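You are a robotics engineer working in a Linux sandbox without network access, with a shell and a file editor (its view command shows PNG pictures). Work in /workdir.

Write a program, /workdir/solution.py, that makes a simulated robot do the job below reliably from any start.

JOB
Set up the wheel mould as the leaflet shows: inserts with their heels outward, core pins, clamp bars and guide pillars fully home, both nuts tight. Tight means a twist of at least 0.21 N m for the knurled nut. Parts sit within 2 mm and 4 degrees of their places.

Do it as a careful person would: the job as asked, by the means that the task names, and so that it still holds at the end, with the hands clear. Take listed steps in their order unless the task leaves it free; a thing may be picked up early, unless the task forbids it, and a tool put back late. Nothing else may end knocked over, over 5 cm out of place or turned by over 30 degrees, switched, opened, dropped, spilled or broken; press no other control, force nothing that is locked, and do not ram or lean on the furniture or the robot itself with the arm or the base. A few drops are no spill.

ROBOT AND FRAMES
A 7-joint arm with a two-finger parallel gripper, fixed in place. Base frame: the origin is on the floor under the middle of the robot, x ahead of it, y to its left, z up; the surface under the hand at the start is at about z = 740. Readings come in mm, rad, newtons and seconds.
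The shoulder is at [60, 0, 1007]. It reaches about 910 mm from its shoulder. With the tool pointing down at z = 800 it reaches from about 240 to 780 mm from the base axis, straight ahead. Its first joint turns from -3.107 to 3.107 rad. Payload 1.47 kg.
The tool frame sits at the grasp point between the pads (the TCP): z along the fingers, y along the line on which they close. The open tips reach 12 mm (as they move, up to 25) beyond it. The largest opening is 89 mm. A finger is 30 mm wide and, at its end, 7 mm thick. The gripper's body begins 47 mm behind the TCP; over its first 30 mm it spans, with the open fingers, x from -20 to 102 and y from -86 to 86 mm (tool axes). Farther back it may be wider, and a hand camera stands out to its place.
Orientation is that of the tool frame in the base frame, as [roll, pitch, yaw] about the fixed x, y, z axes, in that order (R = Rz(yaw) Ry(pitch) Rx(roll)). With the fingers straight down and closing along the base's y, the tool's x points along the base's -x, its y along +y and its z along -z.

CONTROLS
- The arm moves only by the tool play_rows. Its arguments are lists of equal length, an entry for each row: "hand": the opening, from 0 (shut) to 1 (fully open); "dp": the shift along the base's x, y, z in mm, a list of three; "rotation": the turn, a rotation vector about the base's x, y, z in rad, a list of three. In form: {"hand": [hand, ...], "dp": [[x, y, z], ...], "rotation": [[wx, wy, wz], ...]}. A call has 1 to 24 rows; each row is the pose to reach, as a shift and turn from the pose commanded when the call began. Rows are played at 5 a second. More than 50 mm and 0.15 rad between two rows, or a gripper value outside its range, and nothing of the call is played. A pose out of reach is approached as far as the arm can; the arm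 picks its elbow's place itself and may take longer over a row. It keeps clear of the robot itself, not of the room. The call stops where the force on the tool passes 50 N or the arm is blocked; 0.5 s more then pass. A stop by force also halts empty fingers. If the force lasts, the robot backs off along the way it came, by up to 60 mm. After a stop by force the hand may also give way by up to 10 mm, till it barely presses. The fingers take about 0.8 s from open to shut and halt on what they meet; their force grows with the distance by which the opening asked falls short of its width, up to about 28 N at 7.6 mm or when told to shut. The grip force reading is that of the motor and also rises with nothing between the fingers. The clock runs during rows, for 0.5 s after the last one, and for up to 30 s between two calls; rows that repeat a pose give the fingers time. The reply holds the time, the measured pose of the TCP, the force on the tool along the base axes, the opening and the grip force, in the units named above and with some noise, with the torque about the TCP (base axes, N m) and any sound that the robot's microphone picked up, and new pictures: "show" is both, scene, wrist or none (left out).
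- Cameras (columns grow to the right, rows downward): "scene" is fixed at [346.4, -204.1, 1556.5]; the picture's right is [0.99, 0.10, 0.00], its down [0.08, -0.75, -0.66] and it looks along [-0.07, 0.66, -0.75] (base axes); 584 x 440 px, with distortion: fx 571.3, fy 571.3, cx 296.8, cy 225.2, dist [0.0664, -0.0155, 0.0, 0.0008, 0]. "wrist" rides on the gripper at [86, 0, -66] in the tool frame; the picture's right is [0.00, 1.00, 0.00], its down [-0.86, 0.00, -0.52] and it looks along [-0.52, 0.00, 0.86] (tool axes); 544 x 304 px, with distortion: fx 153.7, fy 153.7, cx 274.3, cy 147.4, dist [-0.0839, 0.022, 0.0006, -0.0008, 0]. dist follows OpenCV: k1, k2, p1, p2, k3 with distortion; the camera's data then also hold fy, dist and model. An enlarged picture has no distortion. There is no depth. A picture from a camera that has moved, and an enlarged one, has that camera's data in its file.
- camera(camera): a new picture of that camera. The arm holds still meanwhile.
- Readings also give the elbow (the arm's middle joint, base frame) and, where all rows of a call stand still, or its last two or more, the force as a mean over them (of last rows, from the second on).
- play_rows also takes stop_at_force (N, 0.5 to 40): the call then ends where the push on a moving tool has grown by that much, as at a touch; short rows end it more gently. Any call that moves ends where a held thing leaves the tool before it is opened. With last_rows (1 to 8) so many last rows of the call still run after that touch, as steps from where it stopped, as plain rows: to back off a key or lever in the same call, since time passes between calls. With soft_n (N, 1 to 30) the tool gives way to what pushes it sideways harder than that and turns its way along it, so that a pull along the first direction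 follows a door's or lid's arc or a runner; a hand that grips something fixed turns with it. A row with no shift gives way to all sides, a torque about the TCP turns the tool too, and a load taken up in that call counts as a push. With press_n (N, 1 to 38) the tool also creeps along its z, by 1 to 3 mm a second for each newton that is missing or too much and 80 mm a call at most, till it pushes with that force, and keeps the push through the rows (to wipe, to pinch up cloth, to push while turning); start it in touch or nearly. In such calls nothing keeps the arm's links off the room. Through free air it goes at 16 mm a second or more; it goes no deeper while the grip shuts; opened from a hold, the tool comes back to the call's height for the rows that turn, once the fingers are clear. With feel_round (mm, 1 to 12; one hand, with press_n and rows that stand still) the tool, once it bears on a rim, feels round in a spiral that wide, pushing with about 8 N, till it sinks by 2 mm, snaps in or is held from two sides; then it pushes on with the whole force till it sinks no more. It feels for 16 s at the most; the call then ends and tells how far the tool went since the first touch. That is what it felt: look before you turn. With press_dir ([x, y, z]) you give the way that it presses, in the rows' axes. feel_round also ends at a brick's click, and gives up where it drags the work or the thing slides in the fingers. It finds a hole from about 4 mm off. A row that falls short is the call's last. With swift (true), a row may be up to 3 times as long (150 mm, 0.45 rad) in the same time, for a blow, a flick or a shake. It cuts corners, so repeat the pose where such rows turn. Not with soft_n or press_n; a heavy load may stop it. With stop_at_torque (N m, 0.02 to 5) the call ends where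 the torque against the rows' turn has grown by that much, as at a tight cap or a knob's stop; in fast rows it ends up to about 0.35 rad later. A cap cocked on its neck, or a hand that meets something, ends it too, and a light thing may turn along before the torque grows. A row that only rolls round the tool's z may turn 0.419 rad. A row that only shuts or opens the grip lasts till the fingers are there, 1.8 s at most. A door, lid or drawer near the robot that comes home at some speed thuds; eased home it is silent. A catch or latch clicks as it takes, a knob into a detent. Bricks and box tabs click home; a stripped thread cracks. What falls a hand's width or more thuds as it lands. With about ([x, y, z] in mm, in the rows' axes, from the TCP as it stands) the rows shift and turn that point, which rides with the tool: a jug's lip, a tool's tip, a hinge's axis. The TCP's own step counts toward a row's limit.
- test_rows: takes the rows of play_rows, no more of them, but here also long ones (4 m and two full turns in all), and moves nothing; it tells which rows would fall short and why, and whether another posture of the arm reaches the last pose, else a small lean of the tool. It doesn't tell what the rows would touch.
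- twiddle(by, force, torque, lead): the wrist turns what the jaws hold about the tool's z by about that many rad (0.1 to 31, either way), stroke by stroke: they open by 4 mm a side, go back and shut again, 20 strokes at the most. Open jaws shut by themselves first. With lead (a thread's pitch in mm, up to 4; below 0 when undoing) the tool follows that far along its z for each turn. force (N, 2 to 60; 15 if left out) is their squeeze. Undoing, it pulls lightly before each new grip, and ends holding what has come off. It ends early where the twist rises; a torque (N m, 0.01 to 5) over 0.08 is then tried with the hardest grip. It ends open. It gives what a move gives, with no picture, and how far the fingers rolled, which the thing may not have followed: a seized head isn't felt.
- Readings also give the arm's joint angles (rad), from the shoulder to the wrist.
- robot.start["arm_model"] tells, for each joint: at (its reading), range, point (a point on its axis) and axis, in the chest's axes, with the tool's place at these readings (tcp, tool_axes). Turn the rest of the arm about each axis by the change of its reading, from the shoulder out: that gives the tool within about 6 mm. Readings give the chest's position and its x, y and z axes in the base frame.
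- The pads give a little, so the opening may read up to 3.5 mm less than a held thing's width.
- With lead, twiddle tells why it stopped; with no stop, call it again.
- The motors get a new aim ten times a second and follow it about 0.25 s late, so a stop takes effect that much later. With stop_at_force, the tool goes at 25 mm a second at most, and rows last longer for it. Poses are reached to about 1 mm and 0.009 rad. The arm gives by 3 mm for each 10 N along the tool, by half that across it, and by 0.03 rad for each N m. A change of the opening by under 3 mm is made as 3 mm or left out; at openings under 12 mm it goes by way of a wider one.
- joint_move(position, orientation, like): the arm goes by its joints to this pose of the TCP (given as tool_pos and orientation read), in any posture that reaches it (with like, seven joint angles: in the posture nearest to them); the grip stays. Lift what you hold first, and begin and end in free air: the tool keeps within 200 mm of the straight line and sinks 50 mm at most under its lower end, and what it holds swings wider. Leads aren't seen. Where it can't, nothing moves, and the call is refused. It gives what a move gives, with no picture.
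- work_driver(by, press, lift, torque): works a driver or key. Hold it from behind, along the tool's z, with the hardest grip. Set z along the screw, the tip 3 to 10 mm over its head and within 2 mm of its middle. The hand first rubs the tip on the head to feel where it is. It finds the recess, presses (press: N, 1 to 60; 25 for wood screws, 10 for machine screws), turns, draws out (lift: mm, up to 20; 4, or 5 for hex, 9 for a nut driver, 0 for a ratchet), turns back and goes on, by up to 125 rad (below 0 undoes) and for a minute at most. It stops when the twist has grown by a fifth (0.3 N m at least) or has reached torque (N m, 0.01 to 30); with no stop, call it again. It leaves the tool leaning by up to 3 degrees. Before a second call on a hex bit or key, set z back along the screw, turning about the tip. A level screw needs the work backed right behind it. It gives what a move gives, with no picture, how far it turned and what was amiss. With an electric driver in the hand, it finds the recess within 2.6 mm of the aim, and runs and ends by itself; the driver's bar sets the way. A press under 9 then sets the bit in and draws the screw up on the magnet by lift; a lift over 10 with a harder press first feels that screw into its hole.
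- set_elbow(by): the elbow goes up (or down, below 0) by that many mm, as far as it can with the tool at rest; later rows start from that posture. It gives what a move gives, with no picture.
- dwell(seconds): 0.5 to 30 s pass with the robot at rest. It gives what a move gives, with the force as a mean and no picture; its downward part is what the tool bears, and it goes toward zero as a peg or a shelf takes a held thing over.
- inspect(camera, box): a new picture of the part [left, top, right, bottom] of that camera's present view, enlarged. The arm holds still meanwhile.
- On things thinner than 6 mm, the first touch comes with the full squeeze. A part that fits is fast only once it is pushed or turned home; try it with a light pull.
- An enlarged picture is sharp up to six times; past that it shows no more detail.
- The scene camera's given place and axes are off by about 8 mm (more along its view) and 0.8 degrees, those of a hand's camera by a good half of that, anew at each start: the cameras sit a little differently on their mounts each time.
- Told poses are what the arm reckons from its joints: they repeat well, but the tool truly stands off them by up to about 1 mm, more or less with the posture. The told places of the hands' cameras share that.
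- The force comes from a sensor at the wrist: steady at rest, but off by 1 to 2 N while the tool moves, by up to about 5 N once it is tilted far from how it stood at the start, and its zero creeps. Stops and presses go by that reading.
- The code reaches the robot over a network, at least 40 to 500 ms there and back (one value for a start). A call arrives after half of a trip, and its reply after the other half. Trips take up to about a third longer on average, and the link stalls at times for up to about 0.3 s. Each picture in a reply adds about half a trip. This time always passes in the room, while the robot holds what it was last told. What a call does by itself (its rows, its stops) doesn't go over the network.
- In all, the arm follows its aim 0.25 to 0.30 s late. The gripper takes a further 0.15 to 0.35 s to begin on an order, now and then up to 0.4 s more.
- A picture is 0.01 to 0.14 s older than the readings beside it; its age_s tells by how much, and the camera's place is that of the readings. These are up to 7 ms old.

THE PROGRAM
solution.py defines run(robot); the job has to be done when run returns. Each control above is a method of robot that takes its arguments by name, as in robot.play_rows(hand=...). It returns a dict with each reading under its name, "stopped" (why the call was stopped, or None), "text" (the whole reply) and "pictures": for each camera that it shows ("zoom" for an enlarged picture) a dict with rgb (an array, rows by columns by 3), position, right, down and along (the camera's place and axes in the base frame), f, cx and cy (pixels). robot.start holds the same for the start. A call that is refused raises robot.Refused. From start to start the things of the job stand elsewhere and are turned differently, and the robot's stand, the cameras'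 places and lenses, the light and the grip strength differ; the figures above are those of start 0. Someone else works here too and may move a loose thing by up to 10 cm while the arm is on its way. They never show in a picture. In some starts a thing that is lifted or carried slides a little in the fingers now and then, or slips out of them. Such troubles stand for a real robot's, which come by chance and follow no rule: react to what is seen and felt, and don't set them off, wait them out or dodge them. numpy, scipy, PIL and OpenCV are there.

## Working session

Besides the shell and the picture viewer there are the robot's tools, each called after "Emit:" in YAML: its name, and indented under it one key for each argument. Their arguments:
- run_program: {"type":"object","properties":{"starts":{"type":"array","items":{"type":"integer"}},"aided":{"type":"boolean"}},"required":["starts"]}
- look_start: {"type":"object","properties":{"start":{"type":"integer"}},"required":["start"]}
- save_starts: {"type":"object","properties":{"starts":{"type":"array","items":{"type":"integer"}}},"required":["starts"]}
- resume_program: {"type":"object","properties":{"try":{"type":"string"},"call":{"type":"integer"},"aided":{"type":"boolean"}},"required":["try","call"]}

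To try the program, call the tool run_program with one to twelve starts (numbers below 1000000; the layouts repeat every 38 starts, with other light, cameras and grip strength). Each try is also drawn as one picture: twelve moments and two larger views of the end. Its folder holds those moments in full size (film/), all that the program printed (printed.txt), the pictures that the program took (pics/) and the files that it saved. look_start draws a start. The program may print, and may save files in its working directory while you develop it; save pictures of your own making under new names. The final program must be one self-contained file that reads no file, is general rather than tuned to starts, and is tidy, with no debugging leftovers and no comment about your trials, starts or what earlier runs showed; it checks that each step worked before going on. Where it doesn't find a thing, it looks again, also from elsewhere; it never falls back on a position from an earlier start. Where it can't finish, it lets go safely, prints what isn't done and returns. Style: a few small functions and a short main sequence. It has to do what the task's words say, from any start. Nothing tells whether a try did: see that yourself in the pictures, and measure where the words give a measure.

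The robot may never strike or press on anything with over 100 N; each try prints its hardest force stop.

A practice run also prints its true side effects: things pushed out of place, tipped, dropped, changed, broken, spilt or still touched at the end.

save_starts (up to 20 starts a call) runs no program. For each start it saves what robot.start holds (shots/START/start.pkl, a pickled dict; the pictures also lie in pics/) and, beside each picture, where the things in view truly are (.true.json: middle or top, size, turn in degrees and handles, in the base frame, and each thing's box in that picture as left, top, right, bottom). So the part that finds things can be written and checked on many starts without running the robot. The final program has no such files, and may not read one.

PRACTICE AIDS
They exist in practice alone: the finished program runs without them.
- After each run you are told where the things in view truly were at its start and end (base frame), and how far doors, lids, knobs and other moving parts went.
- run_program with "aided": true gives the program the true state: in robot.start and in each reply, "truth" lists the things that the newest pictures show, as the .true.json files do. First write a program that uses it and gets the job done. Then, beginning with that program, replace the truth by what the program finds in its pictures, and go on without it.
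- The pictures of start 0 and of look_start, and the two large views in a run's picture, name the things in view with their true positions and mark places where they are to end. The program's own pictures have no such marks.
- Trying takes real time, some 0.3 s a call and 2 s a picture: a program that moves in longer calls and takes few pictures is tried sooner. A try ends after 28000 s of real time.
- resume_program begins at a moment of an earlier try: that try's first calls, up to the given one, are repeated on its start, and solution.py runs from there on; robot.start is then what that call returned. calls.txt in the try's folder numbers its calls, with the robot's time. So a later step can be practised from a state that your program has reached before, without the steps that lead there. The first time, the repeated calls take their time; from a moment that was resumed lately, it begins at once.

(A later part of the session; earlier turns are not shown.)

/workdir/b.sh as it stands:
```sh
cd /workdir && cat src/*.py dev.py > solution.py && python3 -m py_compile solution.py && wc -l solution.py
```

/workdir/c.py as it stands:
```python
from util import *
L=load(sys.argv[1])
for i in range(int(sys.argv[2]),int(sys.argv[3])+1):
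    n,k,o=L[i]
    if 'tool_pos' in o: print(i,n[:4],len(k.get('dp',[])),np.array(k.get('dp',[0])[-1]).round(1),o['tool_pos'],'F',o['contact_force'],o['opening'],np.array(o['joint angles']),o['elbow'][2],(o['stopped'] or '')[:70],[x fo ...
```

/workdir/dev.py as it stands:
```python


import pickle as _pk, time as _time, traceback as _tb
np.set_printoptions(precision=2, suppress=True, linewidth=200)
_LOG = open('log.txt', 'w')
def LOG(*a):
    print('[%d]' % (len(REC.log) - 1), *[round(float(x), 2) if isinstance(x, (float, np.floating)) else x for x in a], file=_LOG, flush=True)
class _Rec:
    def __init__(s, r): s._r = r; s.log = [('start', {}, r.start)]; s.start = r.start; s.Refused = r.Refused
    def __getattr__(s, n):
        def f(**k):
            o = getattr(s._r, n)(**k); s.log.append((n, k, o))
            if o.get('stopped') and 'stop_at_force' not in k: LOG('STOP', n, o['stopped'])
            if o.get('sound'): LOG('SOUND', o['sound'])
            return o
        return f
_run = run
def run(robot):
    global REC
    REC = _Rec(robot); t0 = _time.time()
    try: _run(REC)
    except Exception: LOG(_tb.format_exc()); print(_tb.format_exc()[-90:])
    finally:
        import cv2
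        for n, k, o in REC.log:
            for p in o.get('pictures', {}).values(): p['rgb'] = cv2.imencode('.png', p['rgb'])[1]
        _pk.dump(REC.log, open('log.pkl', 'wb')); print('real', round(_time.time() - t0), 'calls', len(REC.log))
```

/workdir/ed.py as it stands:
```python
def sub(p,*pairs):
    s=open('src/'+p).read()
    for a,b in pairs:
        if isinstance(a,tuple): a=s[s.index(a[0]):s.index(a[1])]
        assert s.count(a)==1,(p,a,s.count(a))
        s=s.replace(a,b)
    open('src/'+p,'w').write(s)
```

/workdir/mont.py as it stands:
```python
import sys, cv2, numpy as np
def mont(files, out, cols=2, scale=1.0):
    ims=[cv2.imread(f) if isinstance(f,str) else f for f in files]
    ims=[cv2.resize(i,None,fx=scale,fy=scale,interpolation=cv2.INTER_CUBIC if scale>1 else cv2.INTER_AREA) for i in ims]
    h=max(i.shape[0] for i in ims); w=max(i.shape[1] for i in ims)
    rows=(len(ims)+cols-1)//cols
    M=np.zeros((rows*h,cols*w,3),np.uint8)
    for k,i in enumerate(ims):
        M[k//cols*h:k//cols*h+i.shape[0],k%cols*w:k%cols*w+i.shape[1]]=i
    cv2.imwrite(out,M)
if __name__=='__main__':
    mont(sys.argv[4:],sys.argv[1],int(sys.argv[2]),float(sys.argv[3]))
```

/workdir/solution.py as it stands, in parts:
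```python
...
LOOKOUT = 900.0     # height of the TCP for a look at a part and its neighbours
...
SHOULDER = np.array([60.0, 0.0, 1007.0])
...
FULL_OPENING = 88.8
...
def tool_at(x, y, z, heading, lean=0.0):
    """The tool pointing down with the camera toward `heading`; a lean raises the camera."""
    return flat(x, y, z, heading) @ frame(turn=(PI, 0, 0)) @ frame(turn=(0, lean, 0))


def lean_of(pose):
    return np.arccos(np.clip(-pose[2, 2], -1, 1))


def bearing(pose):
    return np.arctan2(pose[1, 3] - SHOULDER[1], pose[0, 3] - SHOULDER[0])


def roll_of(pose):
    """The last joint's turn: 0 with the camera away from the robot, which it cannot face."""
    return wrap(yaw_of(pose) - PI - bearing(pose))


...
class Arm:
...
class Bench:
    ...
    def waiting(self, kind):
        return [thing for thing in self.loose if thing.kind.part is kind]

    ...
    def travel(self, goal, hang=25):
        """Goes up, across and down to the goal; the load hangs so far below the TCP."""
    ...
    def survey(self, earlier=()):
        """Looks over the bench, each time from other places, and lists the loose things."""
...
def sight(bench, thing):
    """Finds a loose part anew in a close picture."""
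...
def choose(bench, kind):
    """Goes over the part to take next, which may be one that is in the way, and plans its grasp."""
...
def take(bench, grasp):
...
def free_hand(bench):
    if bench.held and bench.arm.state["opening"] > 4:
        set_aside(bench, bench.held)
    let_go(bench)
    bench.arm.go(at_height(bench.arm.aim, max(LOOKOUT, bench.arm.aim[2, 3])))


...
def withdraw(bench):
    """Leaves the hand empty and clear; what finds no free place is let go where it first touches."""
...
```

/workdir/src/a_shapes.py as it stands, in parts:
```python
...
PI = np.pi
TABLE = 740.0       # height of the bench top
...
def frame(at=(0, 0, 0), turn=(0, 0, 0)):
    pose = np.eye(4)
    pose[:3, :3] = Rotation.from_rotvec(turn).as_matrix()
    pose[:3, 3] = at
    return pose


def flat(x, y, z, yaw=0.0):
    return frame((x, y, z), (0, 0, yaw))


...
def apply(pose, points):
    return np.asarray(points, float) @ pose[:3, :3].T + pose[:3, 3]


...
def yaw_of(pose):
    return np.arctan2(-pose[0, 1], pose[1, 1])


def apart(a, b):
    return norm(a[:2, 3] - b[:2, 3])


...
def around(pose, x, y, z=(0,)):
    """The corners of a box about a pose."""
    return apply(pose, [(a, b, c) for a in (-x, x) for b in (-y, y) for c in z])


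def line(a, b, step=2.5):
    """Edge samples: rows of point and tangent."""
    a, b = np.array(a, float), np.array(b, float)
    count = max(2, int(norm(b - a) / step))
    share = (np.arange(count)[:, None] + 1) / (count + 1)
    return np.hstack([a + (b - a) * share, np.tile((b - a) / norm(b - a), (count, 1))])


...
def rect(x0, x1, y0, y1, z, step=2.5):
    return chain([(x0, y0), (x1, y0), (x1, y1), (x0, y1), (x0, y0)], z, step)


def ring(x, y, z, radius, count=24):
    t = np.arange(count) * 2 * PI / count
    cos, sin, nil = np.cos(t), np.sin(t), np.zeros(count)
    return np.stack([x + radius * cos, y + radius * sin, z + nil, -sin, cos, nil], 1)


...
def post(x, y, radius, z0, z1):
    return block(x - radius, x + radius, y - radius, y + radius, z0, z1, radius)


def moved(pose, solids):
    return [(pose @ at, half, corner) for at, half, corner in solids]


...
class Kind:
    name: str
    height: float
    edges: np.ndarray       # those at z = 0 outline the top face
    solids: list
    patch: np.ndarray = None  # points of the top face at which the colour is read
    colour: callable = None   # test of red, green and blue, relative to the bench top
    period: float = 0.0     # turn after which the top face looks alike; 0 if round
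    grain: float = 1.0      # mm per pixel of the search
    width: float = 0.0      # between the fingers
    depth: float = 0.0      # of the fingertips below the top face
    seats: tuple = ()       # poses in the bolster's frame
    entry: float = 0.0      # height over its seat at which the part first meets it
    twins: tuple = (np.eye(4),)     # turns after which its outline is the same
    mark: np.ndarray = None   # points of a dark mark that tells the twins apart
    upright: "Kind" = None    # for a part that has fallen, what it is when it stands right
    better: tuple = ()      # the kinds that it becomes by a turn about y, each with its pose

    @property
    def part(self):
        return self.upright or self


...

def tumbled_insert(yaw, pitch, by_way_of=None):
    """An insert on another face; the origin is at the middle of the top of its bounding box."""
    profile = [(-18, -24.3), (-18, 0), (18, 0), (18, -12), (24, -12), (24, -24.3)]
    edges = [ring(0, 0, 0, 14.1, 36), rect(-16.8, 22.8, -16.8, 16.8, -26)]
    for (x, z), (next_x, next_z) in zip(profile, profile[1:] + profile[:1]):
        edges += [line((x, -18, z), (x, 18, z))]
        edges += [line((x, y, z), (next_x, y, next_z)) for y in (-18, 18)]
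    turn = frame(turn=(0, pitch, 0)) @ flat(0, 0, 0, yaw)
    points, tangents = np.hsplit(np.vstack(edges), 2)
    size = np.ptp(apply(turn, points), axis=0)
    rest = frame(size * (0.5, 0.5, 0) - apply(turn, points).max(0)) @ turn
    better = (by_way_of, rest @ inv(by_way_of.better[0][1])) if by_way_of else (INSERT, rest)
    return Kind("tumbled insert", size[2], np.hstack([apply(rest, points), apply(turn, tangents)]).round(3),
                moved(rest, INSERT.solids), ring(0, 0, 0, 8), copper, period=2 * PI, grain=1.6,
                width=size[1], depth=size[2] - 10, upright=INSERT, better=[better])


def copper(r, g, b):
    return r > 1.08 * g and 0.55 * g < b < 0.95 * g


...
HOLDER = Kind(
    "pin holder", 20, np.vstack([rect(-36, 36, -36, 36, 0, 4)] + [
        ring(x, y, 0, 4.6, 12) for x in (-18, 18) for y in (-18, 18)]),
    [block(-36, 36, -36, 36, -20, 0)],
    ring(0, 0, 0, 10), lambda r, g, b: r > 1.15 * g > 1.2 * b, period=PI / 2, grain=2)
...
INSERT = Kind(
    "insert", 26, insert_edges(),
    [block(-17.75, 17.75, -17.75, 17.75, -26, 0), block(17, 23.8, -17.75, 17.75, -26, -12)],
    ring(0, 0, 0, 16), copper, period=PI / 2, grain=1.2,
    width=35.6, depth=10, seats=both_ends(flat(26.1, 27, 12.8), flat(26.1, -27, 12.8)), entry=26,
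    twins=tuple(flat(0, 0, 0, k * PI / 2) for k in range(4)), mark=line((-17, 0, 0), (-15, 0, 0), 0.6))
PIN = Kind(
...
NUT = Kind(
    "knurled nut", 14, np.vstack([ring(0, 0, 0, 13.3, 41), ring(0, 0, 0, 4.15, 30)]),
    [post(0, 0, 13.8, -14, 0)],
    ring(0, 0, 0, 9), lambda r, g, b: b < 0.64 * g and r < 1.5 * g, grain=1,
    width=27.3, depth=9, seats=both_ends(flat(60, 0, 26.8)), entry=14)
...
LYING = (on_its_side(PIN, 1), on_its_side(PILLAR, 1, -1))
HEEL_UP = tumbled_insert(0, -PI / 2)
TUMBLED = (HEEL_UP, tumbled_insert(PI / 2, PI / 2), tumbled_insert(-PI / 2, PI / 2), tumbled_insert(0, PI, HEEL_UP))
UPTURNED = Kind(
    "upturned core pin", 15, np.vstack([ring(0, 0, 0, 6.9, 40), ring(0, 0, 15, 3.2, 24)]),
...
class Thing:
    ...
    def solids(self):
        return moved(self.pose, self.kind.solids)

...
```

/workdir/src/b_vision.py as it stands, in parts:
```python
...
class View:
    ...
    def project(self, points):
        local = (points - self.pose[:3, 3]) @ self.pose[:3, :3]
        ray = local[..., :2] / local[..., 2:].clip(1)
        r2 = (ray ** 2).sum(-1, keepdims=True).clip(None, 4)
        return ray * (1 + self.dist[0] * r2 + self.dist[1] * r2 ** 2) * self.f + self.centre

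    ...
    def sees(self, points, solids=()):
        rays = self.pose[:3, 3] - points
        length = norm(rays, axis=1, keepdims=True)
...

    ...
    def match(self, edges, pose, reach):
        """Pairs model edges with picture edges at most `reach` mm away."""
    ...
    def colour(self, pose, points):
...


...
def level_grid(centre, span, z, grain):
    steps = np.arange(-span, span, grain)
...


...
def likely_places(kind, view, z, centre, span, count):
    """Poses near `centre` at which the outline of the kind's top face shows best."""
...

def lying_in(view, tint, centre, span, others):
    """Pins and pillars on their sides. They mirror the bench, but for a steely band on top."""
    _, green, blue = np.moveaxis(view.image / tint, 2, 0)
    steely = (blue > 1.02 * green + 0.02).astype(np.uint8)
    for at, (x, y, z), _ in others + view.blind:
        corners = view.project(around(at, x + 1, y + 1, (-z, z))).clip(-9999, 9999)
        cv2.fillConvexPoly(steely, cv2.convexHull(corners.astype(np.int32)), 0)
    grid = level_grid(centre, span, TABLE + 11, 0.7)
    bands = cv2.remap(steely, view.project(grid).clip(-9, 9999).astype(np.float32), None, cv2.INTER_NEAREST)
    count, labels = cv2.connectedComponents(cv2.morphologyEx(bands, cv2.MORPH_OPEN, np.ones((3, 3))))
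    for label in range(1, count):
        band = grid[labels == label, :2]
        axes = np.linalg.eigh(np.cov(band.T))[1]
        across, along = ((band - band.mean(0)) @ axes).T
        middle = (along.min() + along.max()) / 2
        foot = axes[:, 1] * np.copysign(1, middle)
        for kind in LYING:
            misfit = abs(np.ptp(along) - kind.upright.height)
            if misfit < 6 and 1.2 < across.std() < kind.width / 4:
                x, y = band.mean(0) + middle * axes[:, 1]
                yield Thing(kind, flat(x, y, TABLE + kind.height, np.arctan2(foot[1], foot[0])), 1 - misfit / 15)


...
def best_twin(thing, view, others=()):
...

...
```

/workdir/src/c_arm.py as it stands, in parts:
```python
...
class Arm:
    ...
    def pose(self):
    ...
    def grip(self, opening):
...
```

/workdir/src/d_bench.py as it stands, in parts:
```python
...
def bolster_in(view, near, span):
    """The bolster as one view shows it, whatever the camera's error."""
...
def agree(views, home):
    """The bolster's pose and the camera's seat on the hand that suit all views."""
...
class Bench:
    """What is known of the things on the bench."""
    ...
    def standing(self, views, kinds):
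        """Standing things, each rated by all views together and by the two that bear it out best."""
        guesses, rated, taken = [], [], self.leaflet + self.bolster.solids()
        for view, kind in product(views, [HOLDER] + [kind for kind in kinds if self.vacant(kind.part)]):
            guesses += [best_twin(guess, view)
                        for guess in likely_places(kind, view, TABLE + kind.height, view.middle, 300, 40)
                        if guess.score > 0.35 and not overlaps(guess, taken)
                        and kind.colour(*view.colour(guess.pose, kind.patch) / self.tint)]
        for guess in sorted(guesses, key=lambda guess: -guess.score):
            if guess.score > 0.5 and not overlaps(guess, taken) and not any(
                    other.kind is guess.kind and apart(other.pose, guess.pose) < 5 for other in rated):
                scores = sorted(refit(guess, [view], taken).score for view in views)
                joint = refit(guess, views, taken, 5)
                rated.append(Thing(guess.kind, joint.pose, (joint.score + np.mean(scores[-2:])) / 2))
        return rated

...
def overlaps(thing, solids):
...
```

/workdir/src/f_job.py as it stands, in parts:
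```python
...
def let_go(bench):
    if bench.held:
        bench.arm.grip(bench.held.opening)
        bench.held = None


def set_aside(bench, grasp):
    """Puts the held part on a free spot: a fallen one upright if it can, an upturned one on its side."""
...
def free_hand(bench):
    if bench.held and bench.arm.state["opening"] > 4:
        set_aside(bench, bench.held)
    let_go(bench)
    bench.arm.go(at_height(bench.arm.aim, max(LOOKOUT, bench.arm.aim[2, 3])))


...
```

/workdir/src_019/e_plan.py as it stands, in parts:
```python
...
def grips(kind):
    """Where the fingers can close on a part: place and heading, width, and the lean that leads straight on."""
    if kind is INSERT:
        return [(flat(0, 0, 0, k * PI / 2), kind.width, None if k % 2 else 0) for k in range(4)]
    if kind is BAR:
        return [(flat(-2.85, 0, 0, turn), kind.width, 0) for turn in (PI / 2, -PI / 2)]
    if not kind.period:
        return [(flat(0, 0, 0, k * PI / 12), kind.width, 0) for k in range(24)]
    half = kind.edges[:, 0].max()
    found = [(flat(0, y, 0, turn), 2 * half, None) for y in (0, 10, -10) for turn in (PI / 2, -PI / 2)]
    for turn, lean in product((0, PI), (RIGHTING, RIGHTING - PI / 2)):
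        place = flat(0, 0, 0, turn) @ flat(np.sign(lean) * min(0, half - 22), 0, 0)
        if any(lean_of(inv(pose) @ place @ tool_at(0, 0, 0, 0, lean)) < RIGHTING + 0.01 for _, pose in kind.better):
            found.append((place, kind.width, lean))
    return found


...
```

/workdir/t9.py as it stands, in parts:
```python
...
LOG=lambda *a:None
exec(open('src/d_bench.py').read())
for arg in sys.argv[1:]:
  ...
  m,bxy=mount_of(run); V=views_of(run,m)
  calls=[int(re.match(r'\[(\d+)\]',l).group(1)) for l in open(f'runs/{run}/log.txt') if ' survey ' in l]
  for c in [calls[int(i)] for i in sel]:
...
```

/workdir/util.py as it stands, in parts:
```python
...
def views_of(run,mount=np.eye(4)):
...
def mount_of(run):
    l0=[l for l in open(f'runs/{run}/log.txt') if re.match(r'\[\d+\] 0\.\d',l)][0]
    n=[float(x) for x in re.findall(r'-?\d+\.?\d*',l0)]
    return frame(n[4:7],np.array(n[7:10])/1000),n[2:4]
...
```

View /workdir/v/a.png

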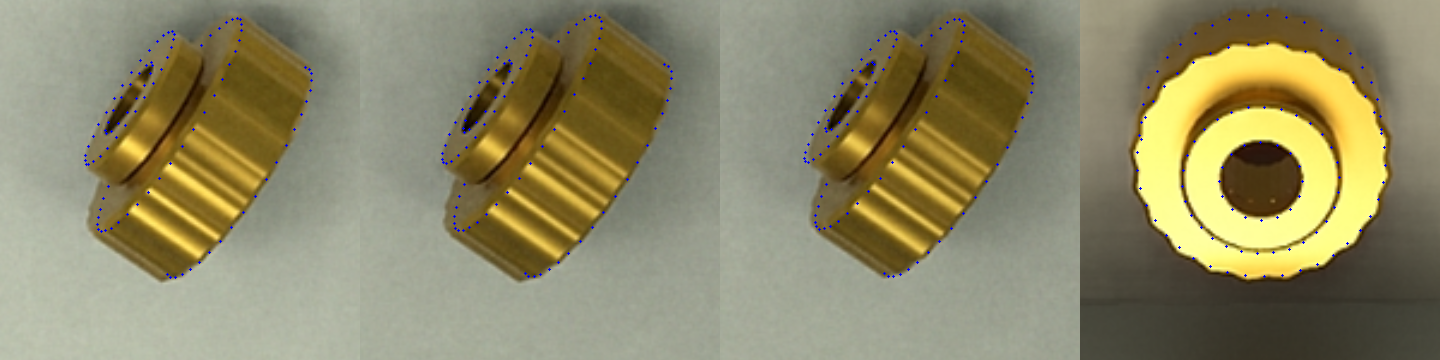

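```bash
cd /workdir; cat > e1.py <<'E'
from ed import sub
sub('a_shapes.py',
 (('def tumbled_insert(','def copper'),
'''def insert_wireframe():
    profile = [(-18, -24.3), (-18, 0), (18, 0), (18, -12), (24, -12), (24, -24.3)]
    edges = [ring(0, 0, 0, 14.1, 36), rect(-16.8, 22.8, -16.8, 16.8, -26)]
    for (x, z), (next_x, next_z) in zip(profile, profile[1:] + profile[:1]):
        edges += [line((x, -18, z), (x, 18, z))]
        edges += [line((x, y, z), (next_x, y, next_z)) for y in (-18, 18)]
    return np.vstack(edges)


def nut_wireframe():
    return np.vstack([ring(0, 0, z, radius, int(3 * radius))
                      for z, radius in [(0, 13.3), (-9, 13.3), (-14, 8.2), (0, 4.3), (-14, 4.3)]])


def tumbled(kind, yaw, pitch, by_way_of=None, **more):
    """An insert or a nut on another face; the origin is at the middle of the top of its bounding box."""
    turn = frame(turn=(0, pitch, 0)) @ flat(0, 0, 0, yaw)
    points, tangents = np.hsplit(insert_wireframe() if kind is INSERT else nut_wireframe(), 2)
    size = np.ptp(apply(turn, points), axis=0)
    rest = frame(size * (0.5, 0.5, 0) - apply(turn, points).max(0)) @ turn
    better = (by_way_of, rest @ inv(by_way_of.better[0][1])) if by_way_of else (kind, rest)
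    return Kind(f"tumbled {kind.name}", size[2], np.hstack([apply(rest, points), apply(turn, tangents)]).round(3),
                moved(rest, kind.solids), ring(0, 0, 0, 8), kind.colour, period=2 * PI, grain=1.6,
                width=size[1], depth=max(10, size[2] - 10), upright=kind, better=[better], **more)


def turns(count):
    return tuple(flat(0, 0, 0, 2 * PI * k / count) for k in range(count))


def brass(r, g, b):
    return (b < 0.64 * g) & (r < 1.5 * g)


'''),
('twins=tuple(flat(0, 0, 0, k * PI / 2) for k in range(4)),','twins=turns(4),'),
('''    [post(0, 0, 13.8, -14, 0)],
    ring(0, 0, 0, 9), lambda r, g, b: b < 0.64 * g and r < 1.5 * g, grain=1,''','''    [post(0, 0, 13.6, -9, 0), post(0, 0, 8.2, -14, -9)],
    ring(0, 0, 0, 9), brass, grain=1,'''),
(('HEEL_UP = ','UPTURNED = '),
'''HEEL_UP = tumbled(INSERT, 0, -PI / 2)
ON_ITS_RIM = tumbled(NUT, 0, PI / 2, twins=turns(24))
TUMBLED = (HEEL_UP, tumbled(INSERT, PI / 2, PI / 2), tumbled(INSERT, -PI / 2, PI / 2), tumbled(INSERT, 0, PI, HEEL_UP),
           ON_ITS_RIM, tumbled(NUT, 0, PI, ON_ITS_RIM, setback=-3))
'''),
('''each with its pose
''','''each with its pose
    setback: float = 7.0    # of the fingers from its middle, to keep them off the bench after that turn
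'''))
sub('b_vision.py',
(('def lying_in(','        axes = np.linalg.eigh'),
'''def blobs(view, mask, grid):
    """The points of a grid that lie in a mask of the picture, blob by blob."""
    pixels = view.project(grid).clip(-9, 9999).astype(np.float32)
    shown = cv2.remap(mask.astype(np.uint8), pixels, None, cv2.INTER_NEAREST)
    count, labels = cv2.connectedComponents(cv2.morphologyEx(shown, cv2.MORPH_OPEN, np.ones((3, 3))))
    return [grid[labels == label, :2] for label in range(1, count)]


def rough_places(kind, view, tint):
    """Poses at which a view shows the kind's colour and outline; a tumbled nut goes by its size."""
    if kind.upright is NUT:
        grid = level_grid(view.middle, 300, TABLE + kind.height / 2, 1)
        return [Thing(kind, flat(*blob.mean(0), TABLE + kind.height))
                for blob in blobs(view, brass(*np.moveaxis(view.image / tint, 2, 0)), grid) if 300 < len(blob) < 1000]
    return [guess for guess in likely_places(kind, view, TABLE + kind.height, view.middle, 300, 40)
            if guess.score > 0.35 and kind.colour(*view.colour(guess.pose, kind.patch) / tint)]


def lying_in(view, tint, centre, span, others):
    """Pins and pillars on their sides. They mirror the bench, but for a steely band on top."""
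    _, green, blue = np.moveaxis(view.image / tint, 2, 0)
    steely = (blue > 1.02 * green + 0.02).astype(np.uint8)
    for at, (x, y, z), _ in others + view.blind:
        corners = view.project(around(at, x + 1, y + 1, (-z, z))).clip(-9999, 9999)
        cv2.fillConvexPoly(steely, cv2.convexHull(corners.astype(np.int32)), 0)
    for band in blobs(view, steely, level_grid(centre, span, TABLE + 11, 0.7)):
'''))
sub('d_bench.py',
(('            guesses += [best_twin(guess, view)','        for guess in sorted(guesses'),
'''            guesses += [best_twin(guess, view) for guess in rough_places(kind, view, self.tint)
                        if not overlaps(guess, taken)]
'''))
sub('e_plan.py',
('''    half = kind.edges[:, 0].max()
    found = [(flat(0, y, 0, turn), 2 * half, None)''','''    found = [(flat(0, y, 0, turn), np.ptp(kind.edges[:, 0]), None)'''),
('flat(np.sign(lean) * min(0, half - 22), 0, 0)','flat(-np.sign(lean) * kind.setback, 0, 0)'))
sub('f_job.py',
('''    if bench.held and bench.arm.state["opening"] > 4:
        set_aside(bench, bench.held)
''','''    if bench.held:
        bench.arm.grip(0)
        if bench.arm.state["opening"] > 4:
            set_aside(bench, bench.held)
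'''))
E
python3 e1.py; sh b.sh; cat > t9n.py <<'E'
from util import *
LOG=lambda *a:None
exec(open('src/d_bench.py').read())
KS=(NUT,*TUMBLED[4:])
for arg in sys.argv[1:]:
  run,*sel=arg.split(',')
  m,bxy=mount_of(run); V=views_of(run,m)
  calls=[int(re.match(r'\[(\d+)\]',l).group(1)) for l in open(f'runs/{run}/log.txt') if ' survey ' in l]
  for c in [calls[int(i)] for i in sel]:
    tiles=[v for v in V if v.call<=c and v.n=='inspect'][-8:]
    B=Bench.__new__(Bench); B.leaflet=[]; B.filled=[]; B.loose=[]; B.felt=[]
    B.bolster=max((bolster_in(v,flat(*bxy,767.2),150) for v in tiles),key=lambda t:t.score)
    B.tint=np.median(np.vstack([t.rgb.reshape(-1,3) for t in tiles]),axis=0)
    t0=time.time(); cs=[t for t in B.standing(tiles,KS) if t.kind is not HOLDER and t.score>0.5]; print(run,c,'time',round(time.time()-t0,1),end=' ')
    cs.sort(key=lambda t:-t.score)
    while cs:
        g=[t for t in cs if apart(t.pose,cs[0].pose)<20]; print(' | ',cs[0].pose[:2,3].round(),round(yaw_of(cs[0].pose),2),' '.join('URD'[KS.index(t.kind)]+':%.2f'%t.score for t in g[:4]),end=''); cs=[t for t in cs if t not in g]
    print()
E
export OMP_NUM_THREADS=1; (python3 t9n.py 022_start90,-1,-2,-3,1 019_start53,-2,-3,-4 022_start83,1 > o1.txt 2>&1 &  python3 t9n.py 022_start86,1 021_start77,1 021_start85,1 019_start42,1,2 019_start40,1,2 019_start57,1 >o2.txt 2>&1; wait); cat o1.txt o2.txt
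```

```text
1380 solution.py
022_start90 700 time 3.2  |  [323. 379.] -1.15 R:0.79 U:0.66 D:0.59 U:0.56
022_start90 678 time 4.1  |  [323. 379.] -1.18 R:0.79 R:0.78 U:0.65 U:0.63
022_start90 655 time 4.1  |  [323. 379.] -1.14 R:0.85 U:0.65 D:0.56 U:0.55
022_start90 181 time 4.9  |  [511. 279.] -0.0 U:0.94 D:0.66 U:0.63 R:0.59 |  [280. 447.] -0.0 U:0.89 D:0.64 R:0.58 R:0.56
019_start53 886 time 3.7  |  [418. 346.] 0.0 D:0.79 U:0.76 R:0.60 R:0.59
019_start53 861 time 3.3  |  [418. 346.] 0.0 D:0.82 U:0.70 R:0.57
019_start53 838 time 3.4  |  [418. 346.] -0.0 D:0.82 U:0.74 R:0.59 R:0.56
022_start83 134 time 4.7  |  [399. 251.] -0.0 U:0.86 D:0.62 R:0.57 R:0.53 |  [470. 144.] -0.0 U:0.86 D:0.61 R:0.53
022_start86 291 time 4.7  |  [ 529. -103.] -0.0 U:0.88 D:0.65 R:0.63 U:0.54 |  [751. 231.] -0.0 U:0.82 D:0.58 R:0.57
021_start77 317 time 3.7  |  [493. 253.] -0.0 U:0.90 |  [714. 346.] -0.0 U:0.68 D:0.60 R:0.55
021_start85 348 time 4.1  |  [383. 263.] -0.0 U:0.90 D:0.66 R:0.56 |  [339. 288.] -0.0 U:0.86 D:0.68 R:0.60
019_start42 77 time 3.8  |  [361. 223.] -0.0 U:0.80 D:0.67 U:0.54 R:0.53 |  [567. 385.] -0.0 U:0.75 D:0.58 R:0.53
019_start42 121 time 3.7  |  [361. 223.] -0.0 U:0.87 D:0.55 R:0.52 |  [566. 386.] -0.0 U:0.84 D:0.61 R:0.54 U:0.54
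019_start40 81 time 4.1  |  [404. 254.] -0.0 U:0.80 D:0.64 R:0.58 U:0.53 |  [567. 487.] -0.0 U:0.75 D:0.62 R:0.54
019_start40 138 time 4.1  |  [568. 487.] -0.0 U:0.78 D:0.55 |  [405. 253.] -0.0 U:0.76 D:0.54
019_start57 81 time 4.4  |  [456. 138.] -0.0 U:0.80 D:0.63 R:0.56 R:0.53 |  [249. 258.] -0.0 U:0.80 D:0.60 R:0.52 R:0.51
```

```bash
cd /workdir; cat > exp3.py <<'E'

FLIP1 = tumbled(NUT, 0, 0, ON_ITS_RIM, setback=0)
FLIP2 = tumbled(NUT, 0, PI / 2, TUMBLED[5])
def step(bench, things):
    bench.waiting = lambda kind: things
    try:
        grasp = choose(bench, NUT)
        LOG('GRASP', grasp.thing.kind.name, grasp.thing.kind.height, grasp.direct, grasp.thing.pose[:2, 3], roll_of(grasp.tool), lean_of(grasp.tool))
        take(bench, grasp); set_aside(bench, grasp)
        return grasp.thing
    finally:
        del bench.waiting
def _run(robot):
    bench = Bench(Arm(robot))
    for n in range(2):
        try:
            t = min(bench.waiting(NUT), key=lambda t: abs(norm(t.pose[:2, 3] - SHOULDER[:2]) - 480))
            for K in (FLIP1, FLIP2)[:2 - n]:
                t.kind = K
                while t.kind is K: t = step(bench, [t])
        except Trouble as e: LOG('TROUBLE in setup', e)
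        LOG('SETUP DONE')
        trouble = True
        for _ in range(8):
            try:
                if trouble:
                    free_hand(bench); bench.arm.grip(FULL_OPENING); bench.survey(); trouble = False
                    LOG('NUTS', [(t.kind.name, round(t.kind.height), round(t.score, 2)) for t in bench.waiting(NUT)])
                fallen = [t for t in bench.waiting(NUT) if t.kind.upright]
                if not fallen: break
                t = step(bench, fallen)
                if t.kind is NUT:
                    choose_ = bench.travel(tool_at(*t.pose[:2, 3], LOOKOUT, bearing(t.pose))); sight(bench, t); LOG('RIGHTED')
            except Trouble as e: LOG('TROUBLE', e); trouble = True
    withdraw(bench)
E
sh b.sh; cat exp3.py >> solution.py
```

```text
1380 solution.py
```

Emit:
run_program:
  starts: [0,3,8,10,14]

```text
start 0: the program ran to its end; ended at 342 s after 143 calls; force stops 0; side effects: none; picture: runs/023_start0/film.png
truly, at the start (base frame, mm): cavity insert middle [216.0, 623.0, 753.0], turned -172.0 degrees; core pin middle [397.0, 193.0, 755.0], turned 119.0 degrees; cavity insert middle [179.0, 508.0, 753.0], turned 107.0 degrees; core pin middle [368.0, 271.0, 755.0], turned -170.0 degrees; cavity insert middle [135.0, 669.0, 753.0], turned -144.0 degrees; core pin middle [462.0, 200.0, 755.0], turned -81.0 degrees; cavity insert middle [59.0, 424.0, 753.0], turned 33.0 degrees; core pin middle [322.0, 164.0, 755.0], turned -140.0 degrees; clamp bar middle [125.0, 385.0, 746.0], turned 141.0 degrees; guide pillar middle [117.0, 471.0, 775.0], turned -82.0 degrees; clamp bar middle [231.0, 280.0, 746.0], turned 133.0 degrees; guide pillar middle [13.0, 466.0, 775.0], turned -10.0 degrees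; knurled nut middle [283.0, 213.0, 747.0], turned 117.0 degrees; knurled nut middle [583.0, 284.0, 747.0], turned 136.0 degrees; mould bolster middle [323.0, 423.0, 767.0], turned -45.0 degrees; red tape gun middle [-125.0, 702.0, 769.0], turned -25.0 degrees
truly, at the end (base frame, mm): cavity insert middle [216.0, 623.0, 753.0], turned -172.0 degrees; core pin middle [397.0, 193.0, 755.0], turned 119.0 degrees; cavity insert middle [179.0, 508.0, 753.0], turned 107.0 degrees; core pin middle [368.0, 271.0, 755.0], turned -170.0 degrees; cavity insert middle [135.0, 669.0, 753.0], turned -144.0 degrees; core pin middle [462.0, 200.0, 755.0], turned -81.0 degrees; cavity insert middle [59.0, 424.0, 753.0], turned 33.0 degrees; core pin middle [322.0, 164.0, 755.0], turned -140.0 degrees; clamp bar middle [125.0, 385.0, 746.0], turned 141.0 degrees; guide pillar middle [117.0, 471.0, 775.0], turned -82.0 degrees; clamp bar middle [231.0, 280.0, 746.0], turned 133.0 degrees; guide pillar middle [13.0, 466.0, 775.0], turned -10.0 degrees; knurled nut middle [283.0, 213.0, 747.0], turned 117.0 degrees; knurled nut middle [97.0, 558.0, 747.0], turned -72.0 degrees; shipping label middle [14.0, 799.0, 815.0], turned -45.0 degrees; mould bolster middle [323.0, 423.0, 767.0], turned -45.0 degrees
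real 416 calls 144

start 3: the program ran to its end; ended at 321 s after 136 calls; force stops 0; side effects: none; picture: runs/023_start3/film.png
truly, at the start (base frame, mm): cavity insert middle [315.0, 377.0, 753.0], turned 75.0 degrees; core pin middle [427.0, -176.0, 755.0], turned 177.0 degrees; cavity insert middle [436.0, 224.0, 753.0], turned 39.0 degrees; core pin middle [599.0, 178.0, 755.0], turned 43.0 degrees; cavity insert middle [556.0, 299.0, 753.0], turned -13.0 degrees; core pin middle [361.0, -45.0, 755.0], turned -179.0 degrees; cavity insert middle [297.0, 231.0, 753.0], turned 34.0 degrees; core pin middle [607.0, -73.0, 755.0], turned -116.0 degrees; clamp bar middle [333.0, -124.0, 746.0], turned 72.0 degrees; guide pillar middle [263.0, 172.0, 775.0], turned -88.0 degrees; clamp bar middle [318.0, 100.0, 746.0], turned -118.0 degrees; guide pillar middle [411.0, 298.0, 775.0], turned -89.0 degrees; knurled nut middle [373.0, 16.0, 747.0], turned 145.0 degrees; knurled nut middle [418.0, -101.0, 747.0], turned 79.0 degrees; mould bolster middle [478.0, 70.0, 767.0], turned -90.0 degrees; core pin holder middle [510.0, -135.0, 750.0], turned -90.0 degrees
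truly, at the end (base frame, mm): cavity insert middle [315.0, 377.0, 753.0], turned 75.0 degrees; core pin middle [427.0, -176.0, 755.0], turned 177.0 degrees; cavity insert middle [436.0, 224.0, 753.0], turned 39.0 degrees; core pin middle [599.0, 178.0, 755.0], turned 43.0 degrees; cavity insert middle [556.0, 299.0, 753.0], turned -13.0 degrees; core pin middle [361.0, -45.0, 755.0], turned -179.0 degrees; cavity insert middle [297.0, 231.0, 753.0], turned 34.0 degrees; core pin middle [607.0, -73.0, 755.0], turned -116.0 degrees; clamp bar middle [333.0, -124.0, 746.0], turned 72.0 degrees; guide pillar middle [263.0, 172.0, 775.0], turned -88.0 degrees; clamp bar middle [318.0, 100.0, 746.0], turned -118.0 degrees; guide pillar middle [411.0, 298.0, 775.0], turned -89.0 degrees; knurled nut middle [373.0, 16.0, 747.0], turned 145.0 degrees; knurled nut middle [520.0, 230.0, 747.0], turned -40.0 degrees; shipping label middle [525.0, 555.0, 815.0], turned -90.0 degrees; mould bolster middle [478.0, 70.0, 767.0], turned -90.0 degrees
real 390 calls 137

start 8: the program ran to its end; ended at 1227 s after 455 calls; force stops 0; side effects: none; picture: runs/023_start8/film.png
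truly, at the start (base frame, mm): cavity insert middle [321.0, 386.0, 753.0], turned -41.0 degrees; core pin middle [379.0, 309.0, 755.0], turned 143.0 degrees; cavity insert middle [177.0, 779.0, 753.0], turned -15.0 degrees; core pin middle [419.0, 603.0, 755.0], turned -166.0 degrees; cavity insert middle [80.0, 588.0, 753.0], turned 72.0 degrees; core pin middle [343.0, 332.0, 755.0], turned -108.0 degrees; cavity insert middle [124.0, 482.0, 753.0], turned -39.0 degrees; core pin middle [326.0, 285.0, 755.0], turned 58.0 degrees; clamp bar middle [253.0, 359.0, 746.0], turned 39.0 degrees; guide pillar middle [186.0, 543.0, 775.0], turned -24.0 degrees; clamp bar middle [457.0, 362.0, 746.0], turned -50.0 degrees; guide pillar middle [205.0, 459.0, 775.0], turned -68.0 degrees; knurled nut middle [403.0, 204.0, 747.0], turned 138.0 degrees; knurled nut middle [591.0, 293.0, 747.0], turned 165.0 degrees; mould bolster middle [394.0, 493.0, 767.0], turned -45.0 degrees
truly, at the end (base frame, mm): cavity insert middle [321.0, 386.0, 753.0], turned -41.0 degrees; core pin middle [379.0, 309.0, 755.0], turned 143.0 degrees; cavity insert middle [177.0, 779.0, 753.0], turned -15.0 degrees; core pin middle [419.0, 603.0, 755.0], turned -166.0 degrees; cavity insert middle [80.0, 588.0, 753.0], turned 72.0 degrees; core pin middle [343.0, 332.0, 755.0], turned -108.0 degrees; cavity insert middle [124.0, 482.0, 753.0], turned -39.0 degrees; core pin middle [326.0, 285.0, 755.0], turned 58.0 degrees; clamp bar middle [253.0, 359.0, 746.0], turned 39.0 degrees; guide pillar middle [186.0, 543.0, 775.0], turned -24.0 degrees; clamp bar middle [457.0, 362.0, 746.0], turned -50.0 degrees; guide pillar middle [205.0, 459.0, 775.0], turned -68.0 degrees; knurled nut middle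 [419.0, 242.0, 753.0], turned 89.0 degrees; knurled nut middle [591.0, 293.0, 747.0], turned 165.0 degrees; core pin holder middle [562.0, 371.0, 750.0], turned -45.0 degrees; mould bolster middle [394.0, 493.0, 767.0], turned -45.0 degrees
real 1313 calls 456

start 10: the program ran to its end; ended at 356 s after 161 calls; force stops 0; side effects: none; picture: runs/023_start10/film.png
truly, at the start (base frame, mm): cavity insert middle [420.0, 238.0, 753.0], turned 104.0 degrees; core pin middle [726.0, 184.0, 755.0], turned 153.0 degrees; cavity insert middle [439.0, 111.0, 753.0], turned -54.0 degrees; core pin middle [677.0, 44.0, 755.0], turned 120.0 degrees; cavity insert middle [744.0, 74.0, 753.0], turned -85.0 degrees; core pin middle [728.0, -8.0, 755.0], turned 61.0 degrees; cavity insert middle [537.0, 476.0, 753.0], turned 61.0 degrees; core pin middle [554.0, -29.0, 755.0], turned 67.0 degrees; clamp bar middle [520.0, 221.0, 746.0], turned 7.0 degrees; guide pillar middle [598.0, 395.0, 775.0], turned -122.0 degrees; clamp bar middle [461.0, 33.0, 746.0], turned 65.0 degrees; guide pillar middle [426.0, 385.0, 775.0], turned -85.0 degrees; knurled nut middle [751.0, 232.0, 747.0], turned 17.0 degrees; knurled nut middle [530.0, -102.0, 747.0], turned -127.0 degrees; mould bolster middle [628.0, 170.0, 767.0], turned -90.0 degrees
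truly, at the end (base frame, mm): cavity insert middle [420.0, 238.0, 753.0], turned 104.0 degrees; core pin middle [726.0, 184.0, 755.0], turned 153.0 degrees; cavity insert middle [439.0, 111.0, 753.0], turned -54.0 degrees; core pin middle [677.0, 44.0, 755.0], turned 120.0 degrees; cavity insert middle [744.0, 74.0, 753.0], turned -85.0 degrees; core pin middle [728.0, -8.0, 755.0], turned 61.0 degrees; cavity insert middle [537.0, 476.0, 753.0], turned 61.0 degrees; core pin middle [554.0, -29.0, 755.0], turned 67.0 degrees; clamp bar middle [520.0, 221.0, 746.0], turned 7.0 degrees; guide pillar middle [598.0, 395.0, 775.0], turned -122.0 degrees; clamp bar middle [461.0, 33.0, 746.0], turned 65.0 degrees; guide pillar middle [426.0, 385.0, 775.0], turned -85.0 degrees; knurled nut middle [751.0, 232.0, 747.0], turned 17.0 degrees; knurled nut middle [584.0, 35.0, 747.0], turned -165.0 degrees; mould bolster middle [628.0, 170.0, 767.0], turned -90.0 degrees; shipping label middle [675.0, 655.0, 815.0], turned -90.0 degrees
real 415 calls 162

start 14: the program ran to its end; ended at 442 s after 195 calls; force stops 0; side effects: none; picture: runs/023_start14/film.png
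truly, at the start (base frame, mm): cavity insert middle [151.0, 645.0, 753.0], turned -90.0 degrees; core pin middle [349.0, 348.0, 755.0], turned -52.0 degrees; cavity insert middle [88.0, 592.0, 753.0], turned -168.0 degrees; core pin middle [628.0, 434.0, 755.0], turned 179.0 degrees; cavity insert middle [303.0, 681.0, 753.0], turned -140.0 degrees; core pin middle [176.0, 491.0, 755.0], turned 55.0 degrees; cavity insert middle [525.0, 569.0, 753.0], turned -31.0 degrees; core pin middle [310.0, 327.0, 755.0], turned 78.0 degrees; clamp bar middle [249.0, 659.0, 746.0], turned -131.0 degrees; guide pillar middle [218.0, 549.0, 775.0], turned -68.0 degrees; clamp bar middle [430.0, 269.0, 746.0], turned 50.0 degrees; guide pillar middle [177.0, 572.0, 775.0], turned -47.0 degrees; knurled nut middle [280.0, 447.0, 747.0], turned 132.0 degrees; knurled nut middle [511.0, 279.0, 747.0], turned -144.0 degrees
truly, at the end (base frame, mm): cavity insert middle [151.0, 645.0, 753.0], turned -90.0 degrees; core pin middle [349.0, 348.0, 755.0], turned -52.0 degrees; cavity insert middle [88.0, 592.0, 753.0], turned -168.0 degrees; core pin middle [628.0, 434.0, 755.0], turned 179.0 degrees; cavity insert middle [303.0, 681.0, 753.0], turned -140.0 degrees; core pin middle [176.0, 491.0, 755.0], turned 55.0 degrees; cavity insert middle [525.0, 569.0, 753.0], turned -31.0 degrees; core pin middle [310.0, 327.0, 755.0], turned 78.0 degrees; clamp bar middle [249.0, 659.0, 746.0], turned -131.0 degrees; guide pillar middle [218.0, 549.0, 775.0], turned -68.0 degrees; clamp bar middle [430.0, 269.0, 746.0], turned 50.0 degrees; guide pillar middle [177.0, 572.0, 775.0], turned -47.0 degrees; knurled nut middle [279.0, 406.0, 747.0], turned 126.0 degrees; knurled nut middle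 [511.0, 279.0, 747.0], turned -144.0 degrees; mould bolster middle [394.0, 493.0, 767.0], turned -45.0 degrees; core pin holder middle [562.0, 371.0, 750.0], turned -45.0 degrees
real 437 calls 196
```

```bash
cd /workdir; for s in 0 3 8 10 14; do echo == $s; grep -E "GRASP|TROUB|NUTS|SETUP|RIGHTED|set |sight 0\.[0-5]" runs/023_start$s/log.txt | sed 's/knurled nut/nut/g; s/np.float64//g' | cut -c1-120 | head -32; done
```

```text
== 0
[46] GRASP tumbled nut 14.0 False [581.67 284.09] -0.5 0.0
[60] set True 0.2
[68] GRASP tumbled nut 14.0 True [194.65 358.47] -1.72 0.61
[72] sight 0.31 [-0.09  0.37] 0.0
[72] TROUBLE in setup the tumbled nut is not where it was
[72] SETUP DONE
[91] NUTS [('nut', 14, (0.83)), ('nut', 14, (0.74))]
[97] GRASP tumbled nut 14.0 True [196.86 357.59] -1.24 0.96
[113] TROUBLE in setup the arm fell short of its aim
[113] SETUP DONE
[120] set True 0.0
[142] NUTS [('nut', 14, (0.89)), ('nut', 14, (0.86))]
== 3
[42] sight 0.58 [ 0.52 -0.27] 0.0
[43] GRASP tumbled nut 14.0 False [ 419.39 -101.72] 0.28 0.0
[55] set True 0.1
[63] GRASP tumbled nut 14.0 True [520.32 230.96] -1.5 0.61
[67] sight 0.25 [-0.23 -0.  ] -0.0
[67] TROUBLE in setup the tumbled nut is not where it was
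[67] SETUP DONE
[88] NUTS [('nut', 14, (0.89)), ('nut', 14, (0.81))]
[91] sight 0.59 [ 0.3  -0.22] -0.0
[92] GRASP tumbled nut 14.0 False [521.37 229.95] -0.46 0.0
[104] set True -0.0
[112] GRASP tumbled nut 14.0 True [520.49 230.45] -1.5 0.61
[116] sight 0.33 [ 0.26 -0.31] -0.0
[116] TROUBLE in setup the tumbled nut is not where it was
[116] SETUP DONE
[135] NUTS [('nut', 14, (0.95)), ('nut', 14, (0.81))]
== 8
[42] GRASP tumbled nut 14.0 False [402.05 204.34] -0.54 0.0
[54] set True -0.1
[61] GRASP tumbled nut 14.0 True [497.64 279.72] 1.02 0.96
[74] set True 3.78
[80] sight 0.4 [-1.62  3.31] -0.01
[80] TROUBLE in setup the tumbled nut is not where it was
[80] SETUP DONE
[99] NUTS [('tumbled nut', 27, (0.75)), ('nut', 14, (0.73))]
[103] sight 0.35 [ 3.28 -0.65] 3.14
[103] TROUBLE the tumbled nut is not where it was
[122] NUTS [('tumbled nut', 27, (0.84)), ('nut', 14, (0.83))]
[126] sight 0.32 [-1.49 -0.49] 0.24
[126] TROUBLE the tumbled nut is not where it was
[145] NUTS [('nut', 14, (0.82)), ('tumbled nut', 27, (0.72))]
[149] sight 0.33 [ 3.4  -0.26] -3.14
[149] TROUBLE the tumbled nut is not where it was
[168] NUTS [('tumbled nut', 27, (0.73)), ('nut', 14, (0.7))]
[172] sight 0.35 [ 3.18 -0.51] -3.14
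[172] TROUBLE the tumbled nut is not where it was
[192] NUTS [('nut', 14, (0.85)), ('tumbled nut', 27, (0.82))]
[196] sight 0.34 [-1.31 -0.55] 0.23
[196] TROUBLE the tumbled nut is not where it was
[215] NUTS [('nut', 14, (0.79)), ('tumbled nut', 27, (0.69))]
[219] sight 0.3 [-0.75  0.12] 2.09
[219] TROUBLE the tumbled nut is not where it was
[238] NUTS [('tumbled nut', 27, (0.78)), ('nut', 14, (0.7))]
[242] sight 0.34 [-0.83 -0.93] 0.25
[242] TROUBLE the tumbled nut is not where it was
[262] NUTS [('nut', 14, (0.83)), ('tumbled nut', 27, (0.81))]
[266] sight 0.3 [3.   0.06] 3.14
[266] TROUBLE the tumbled nut is not where it was
[269] sight 0.26 [0.4  0.13] -0.0
== 10
[45] GRASP tumbled nut 14.0 False [ 529.69 -102.8 ] 0.22 0.0
[60] set True -0.19
[69] GRASP tumbled nut 14.0 True [580.86  20.96] -2.12 0.61
[79] TROUBLE in setup the arm was stopped in row 5: the held thing left the tool
[79] SETUP DONE
[100] NUTS [('nut', 14, (0.87)), ('nut', 14, (0.79))]
[104] GRASP tumbled nut 14.0 False [501.53  68.56] 1.39 0.0
[117] set True -0.3
[124] GRASP tumbled nut 14.0 True [448.9  309.57] -0.66 0.61
[137] set True 6.09
[140] SETUP DONE
[160] NUTS [('nut', 14, (0.89)), ('nut', 14, (0.81))]
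== 14
[49] GRASP tumbled nut 14.0 True [281.56 445.35] -1.13 0.96
[61] set True 2.14
[67] sight 0.4 [-0.38  2.75] 0.0
[68] GRASP tumbled nut 26.56 True [458.7  339.14] -1.2 0.61
[80] set True 6.3
[83] SETUP DONE
[102] NUTS [('nut', 14, (0.91)), ('tumbled nut', 27, (0.65))]
[106] GRASP tumbled nut 26.56 True [467.68 331.24] -1.15 0.61
[120] set True 5.17
[132] RIGHTED
[136] GRASP tumbled nut 14.0 True [280.11 406.01] -1.1 0.96
[148] set True 2.95
[151] SETUP DONE
[172] NUTS [('nut', 14, (0.89)), ('tumbled nut', 27, (0.82))]
[176] sight 0.4 [-0.99  1.04] 0.01
[177] GRASP tumbled nut 26.56 True [458.42 338.12] -1.19 0.61
[189] set True 4.92
[194] RIGHTED
```

```bash
cd /workdir; cat > t14.py <<'E'
from util import *
ims=[]
FL=tumbled(NUT,0,0,ON_ITS_RIM)
for run,c,K,xy in (('023_start8',103,ON_ITS_RIM,(419,242)),('023_start8',126,ON_ITS_RIM,(419,242)),('023_start8',80,ON_ITS_RIM,(419,242)),('023_start14',176,ON_ITS_RIM,(458.4,338.1)),('023_start14',105,ON_ITS_RIM,(467.7,331.2)),('023_start0',72,FL,(194.6,358.5))):
    l0=[l for l in open(f'runs/{run}/log.txt')]
    V=views_of(run); B=[v for v in V if v.n=='inspect'][1:6]
    home=bolster_in(B[0],flat(*B[0].middle),300).pose; home=flat(*home[:2,3],767.2,yaw_of(home)); agree(B,home); m=inv(B[0].told)@B[0].pose
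    v=[v for v in views_of(run,m) if v.call==c][0]
    t=best_twin(best_twin(Thing(K,flat(*xy,TABLE+K.height)),v),v); print(t.score,t.pose[:2,3],yaw_of(t.pose),v.f/norm(t.pose[:3,3]-v.pose[:3,3]))
    im=cv2.resize(v.rgb[...,::-1],None,fx=2.4,fy=2.4); Q=apply(t.pose,t.kind.edges[:,:3]); Q=Q[v.sees(Q,t.solids())]
    for u in v.project(Q): cv2.circle(im,tuple(np.round((u+.5)*2.4-.5).astype(int).tolist()),2,(255,0,0),-1)
    im=cv2.copyMakeBorder(im,220,220,220,220,cv2.BORDER_CONSTANT)
    x,y=(v.project(t.pose[:3,3]-(0,0,10))*2.4).astype(int); ims.append(im[y:y+440,x:x+440])
cv2.imwrite('v/a.png',np.vstack([np.hstack(ims[:3]),np.hstack(ims[3:])]))
E
OMP_NUM_THREADS=1 python3 t14.py; python3 c.py 023_start0 104 114
```

```text
0.3804347826086957 [420.9  241.78] -3.1317509996693715 4.60616935524775
0.3125 [416.06 241.55] 0.5063780197495398 4.500139866179148
0.3023255813953488 [417.37 242.06] 2.0584624241381935 4.53594539033408
0.44155844155844154 [458.4  338.18] -0.5003776263462386 4.563093479742371
0.6153846153846154 [467.39 330.79] -0.5655098128155278 4.525429923808964
0.21518987341772153 [194.64 359.16] -1.2230919995341456e-05 6.766360636330089
104 play 3 [ -0.    0.5 -18. ] [184.4, 358.0, 790.3] F [-0.1, 0.0, -0.1] 33.5 [ 1.03  0.34  0.67  2.48 -1.33  1.23  2.75] 1269.9  []
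105 play 10 [ -0.1   0.  -22. ] [184.4, 358.2, 768.1] F [0.0, -0.1, -0.1] 33.5 [ 1.05  0.42  0.64  2.46 -1.38  1.25  2.81] 1257.2  []
106 play 2 [0. 0. 0.] [184.5, 358.2, 768.2] F [0.0, 0.0, 0.0] 26.5 [ 1.05  0.42  0.64  2.46 -1.38  1.25  2.81] 1257.2  []
107 play 5 [ 0.   0.  85.8] [184.3, 357.9, 853.7] F [0.1, 0.1, -0.8] 26.5 [ 0.98  0.08  0.73  2.52 -1.15  1.17  2.55] 1296.0  []
108 set_ 0 0 [184.3, 357.9, 853.6] F [0.1, 0.0, -1.0] 26.5 [ 0.98  0.08  0.73  2.52 -1.15  1.17  2.55] 1296.0  ['out of reach, approached as far as the arm can']
109 play 24 [-70.5 139.7   0.1] [113.8, 498.2, 854.0] F [0.5, 0.3, -0.5] 26.5 [ 1.09  0.32  0.41  1.98 -0.18  0.95 -0.14] 1270.1  []
110 play 16 [-35.4  70.    0. ] [78.3, 568.0, 854.3] F [0.1, 0.0, -0.5] 26.5 [ 1.48  0.8   0.39  1.28 -0.7   1.6  -0.64] 1176.0  []
111 play 4 [  0.   -0.  -58.4] [78.6, 567.5, 795.6] F [0.7, 0.3, 0.0] 26.5 [ 1.48  0.88  0.38  1.32 -0.72  1.5  -0.58] 1155.9  []
112 play 3 [ -0.1   0.2 -15.9] [77.2, 572.0, 789.0] F [1.1, -1.8, 12.5] 26.5 [ 1.45  0.87  0.39  1.35 -0.72  1.43 -0.57] 1159.0  []
113 play 3 [0. 0. 0.] [77.1, 571.9, 789.1] F [1.4, -1.9, 12.8] 26.5 [ 1.45  0.87  0.39  1.35 -0.72  1.43 -0.57] 1159.1  []
114 play 2 [0. 0. 0.] [77.1, 572.0, 789.0] F [0.9, -1.7, 12.3] 26.5 [ 1.45  0.87  0.39  1.35 -0.72  1.43 -0.57] 1159.1  []
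```

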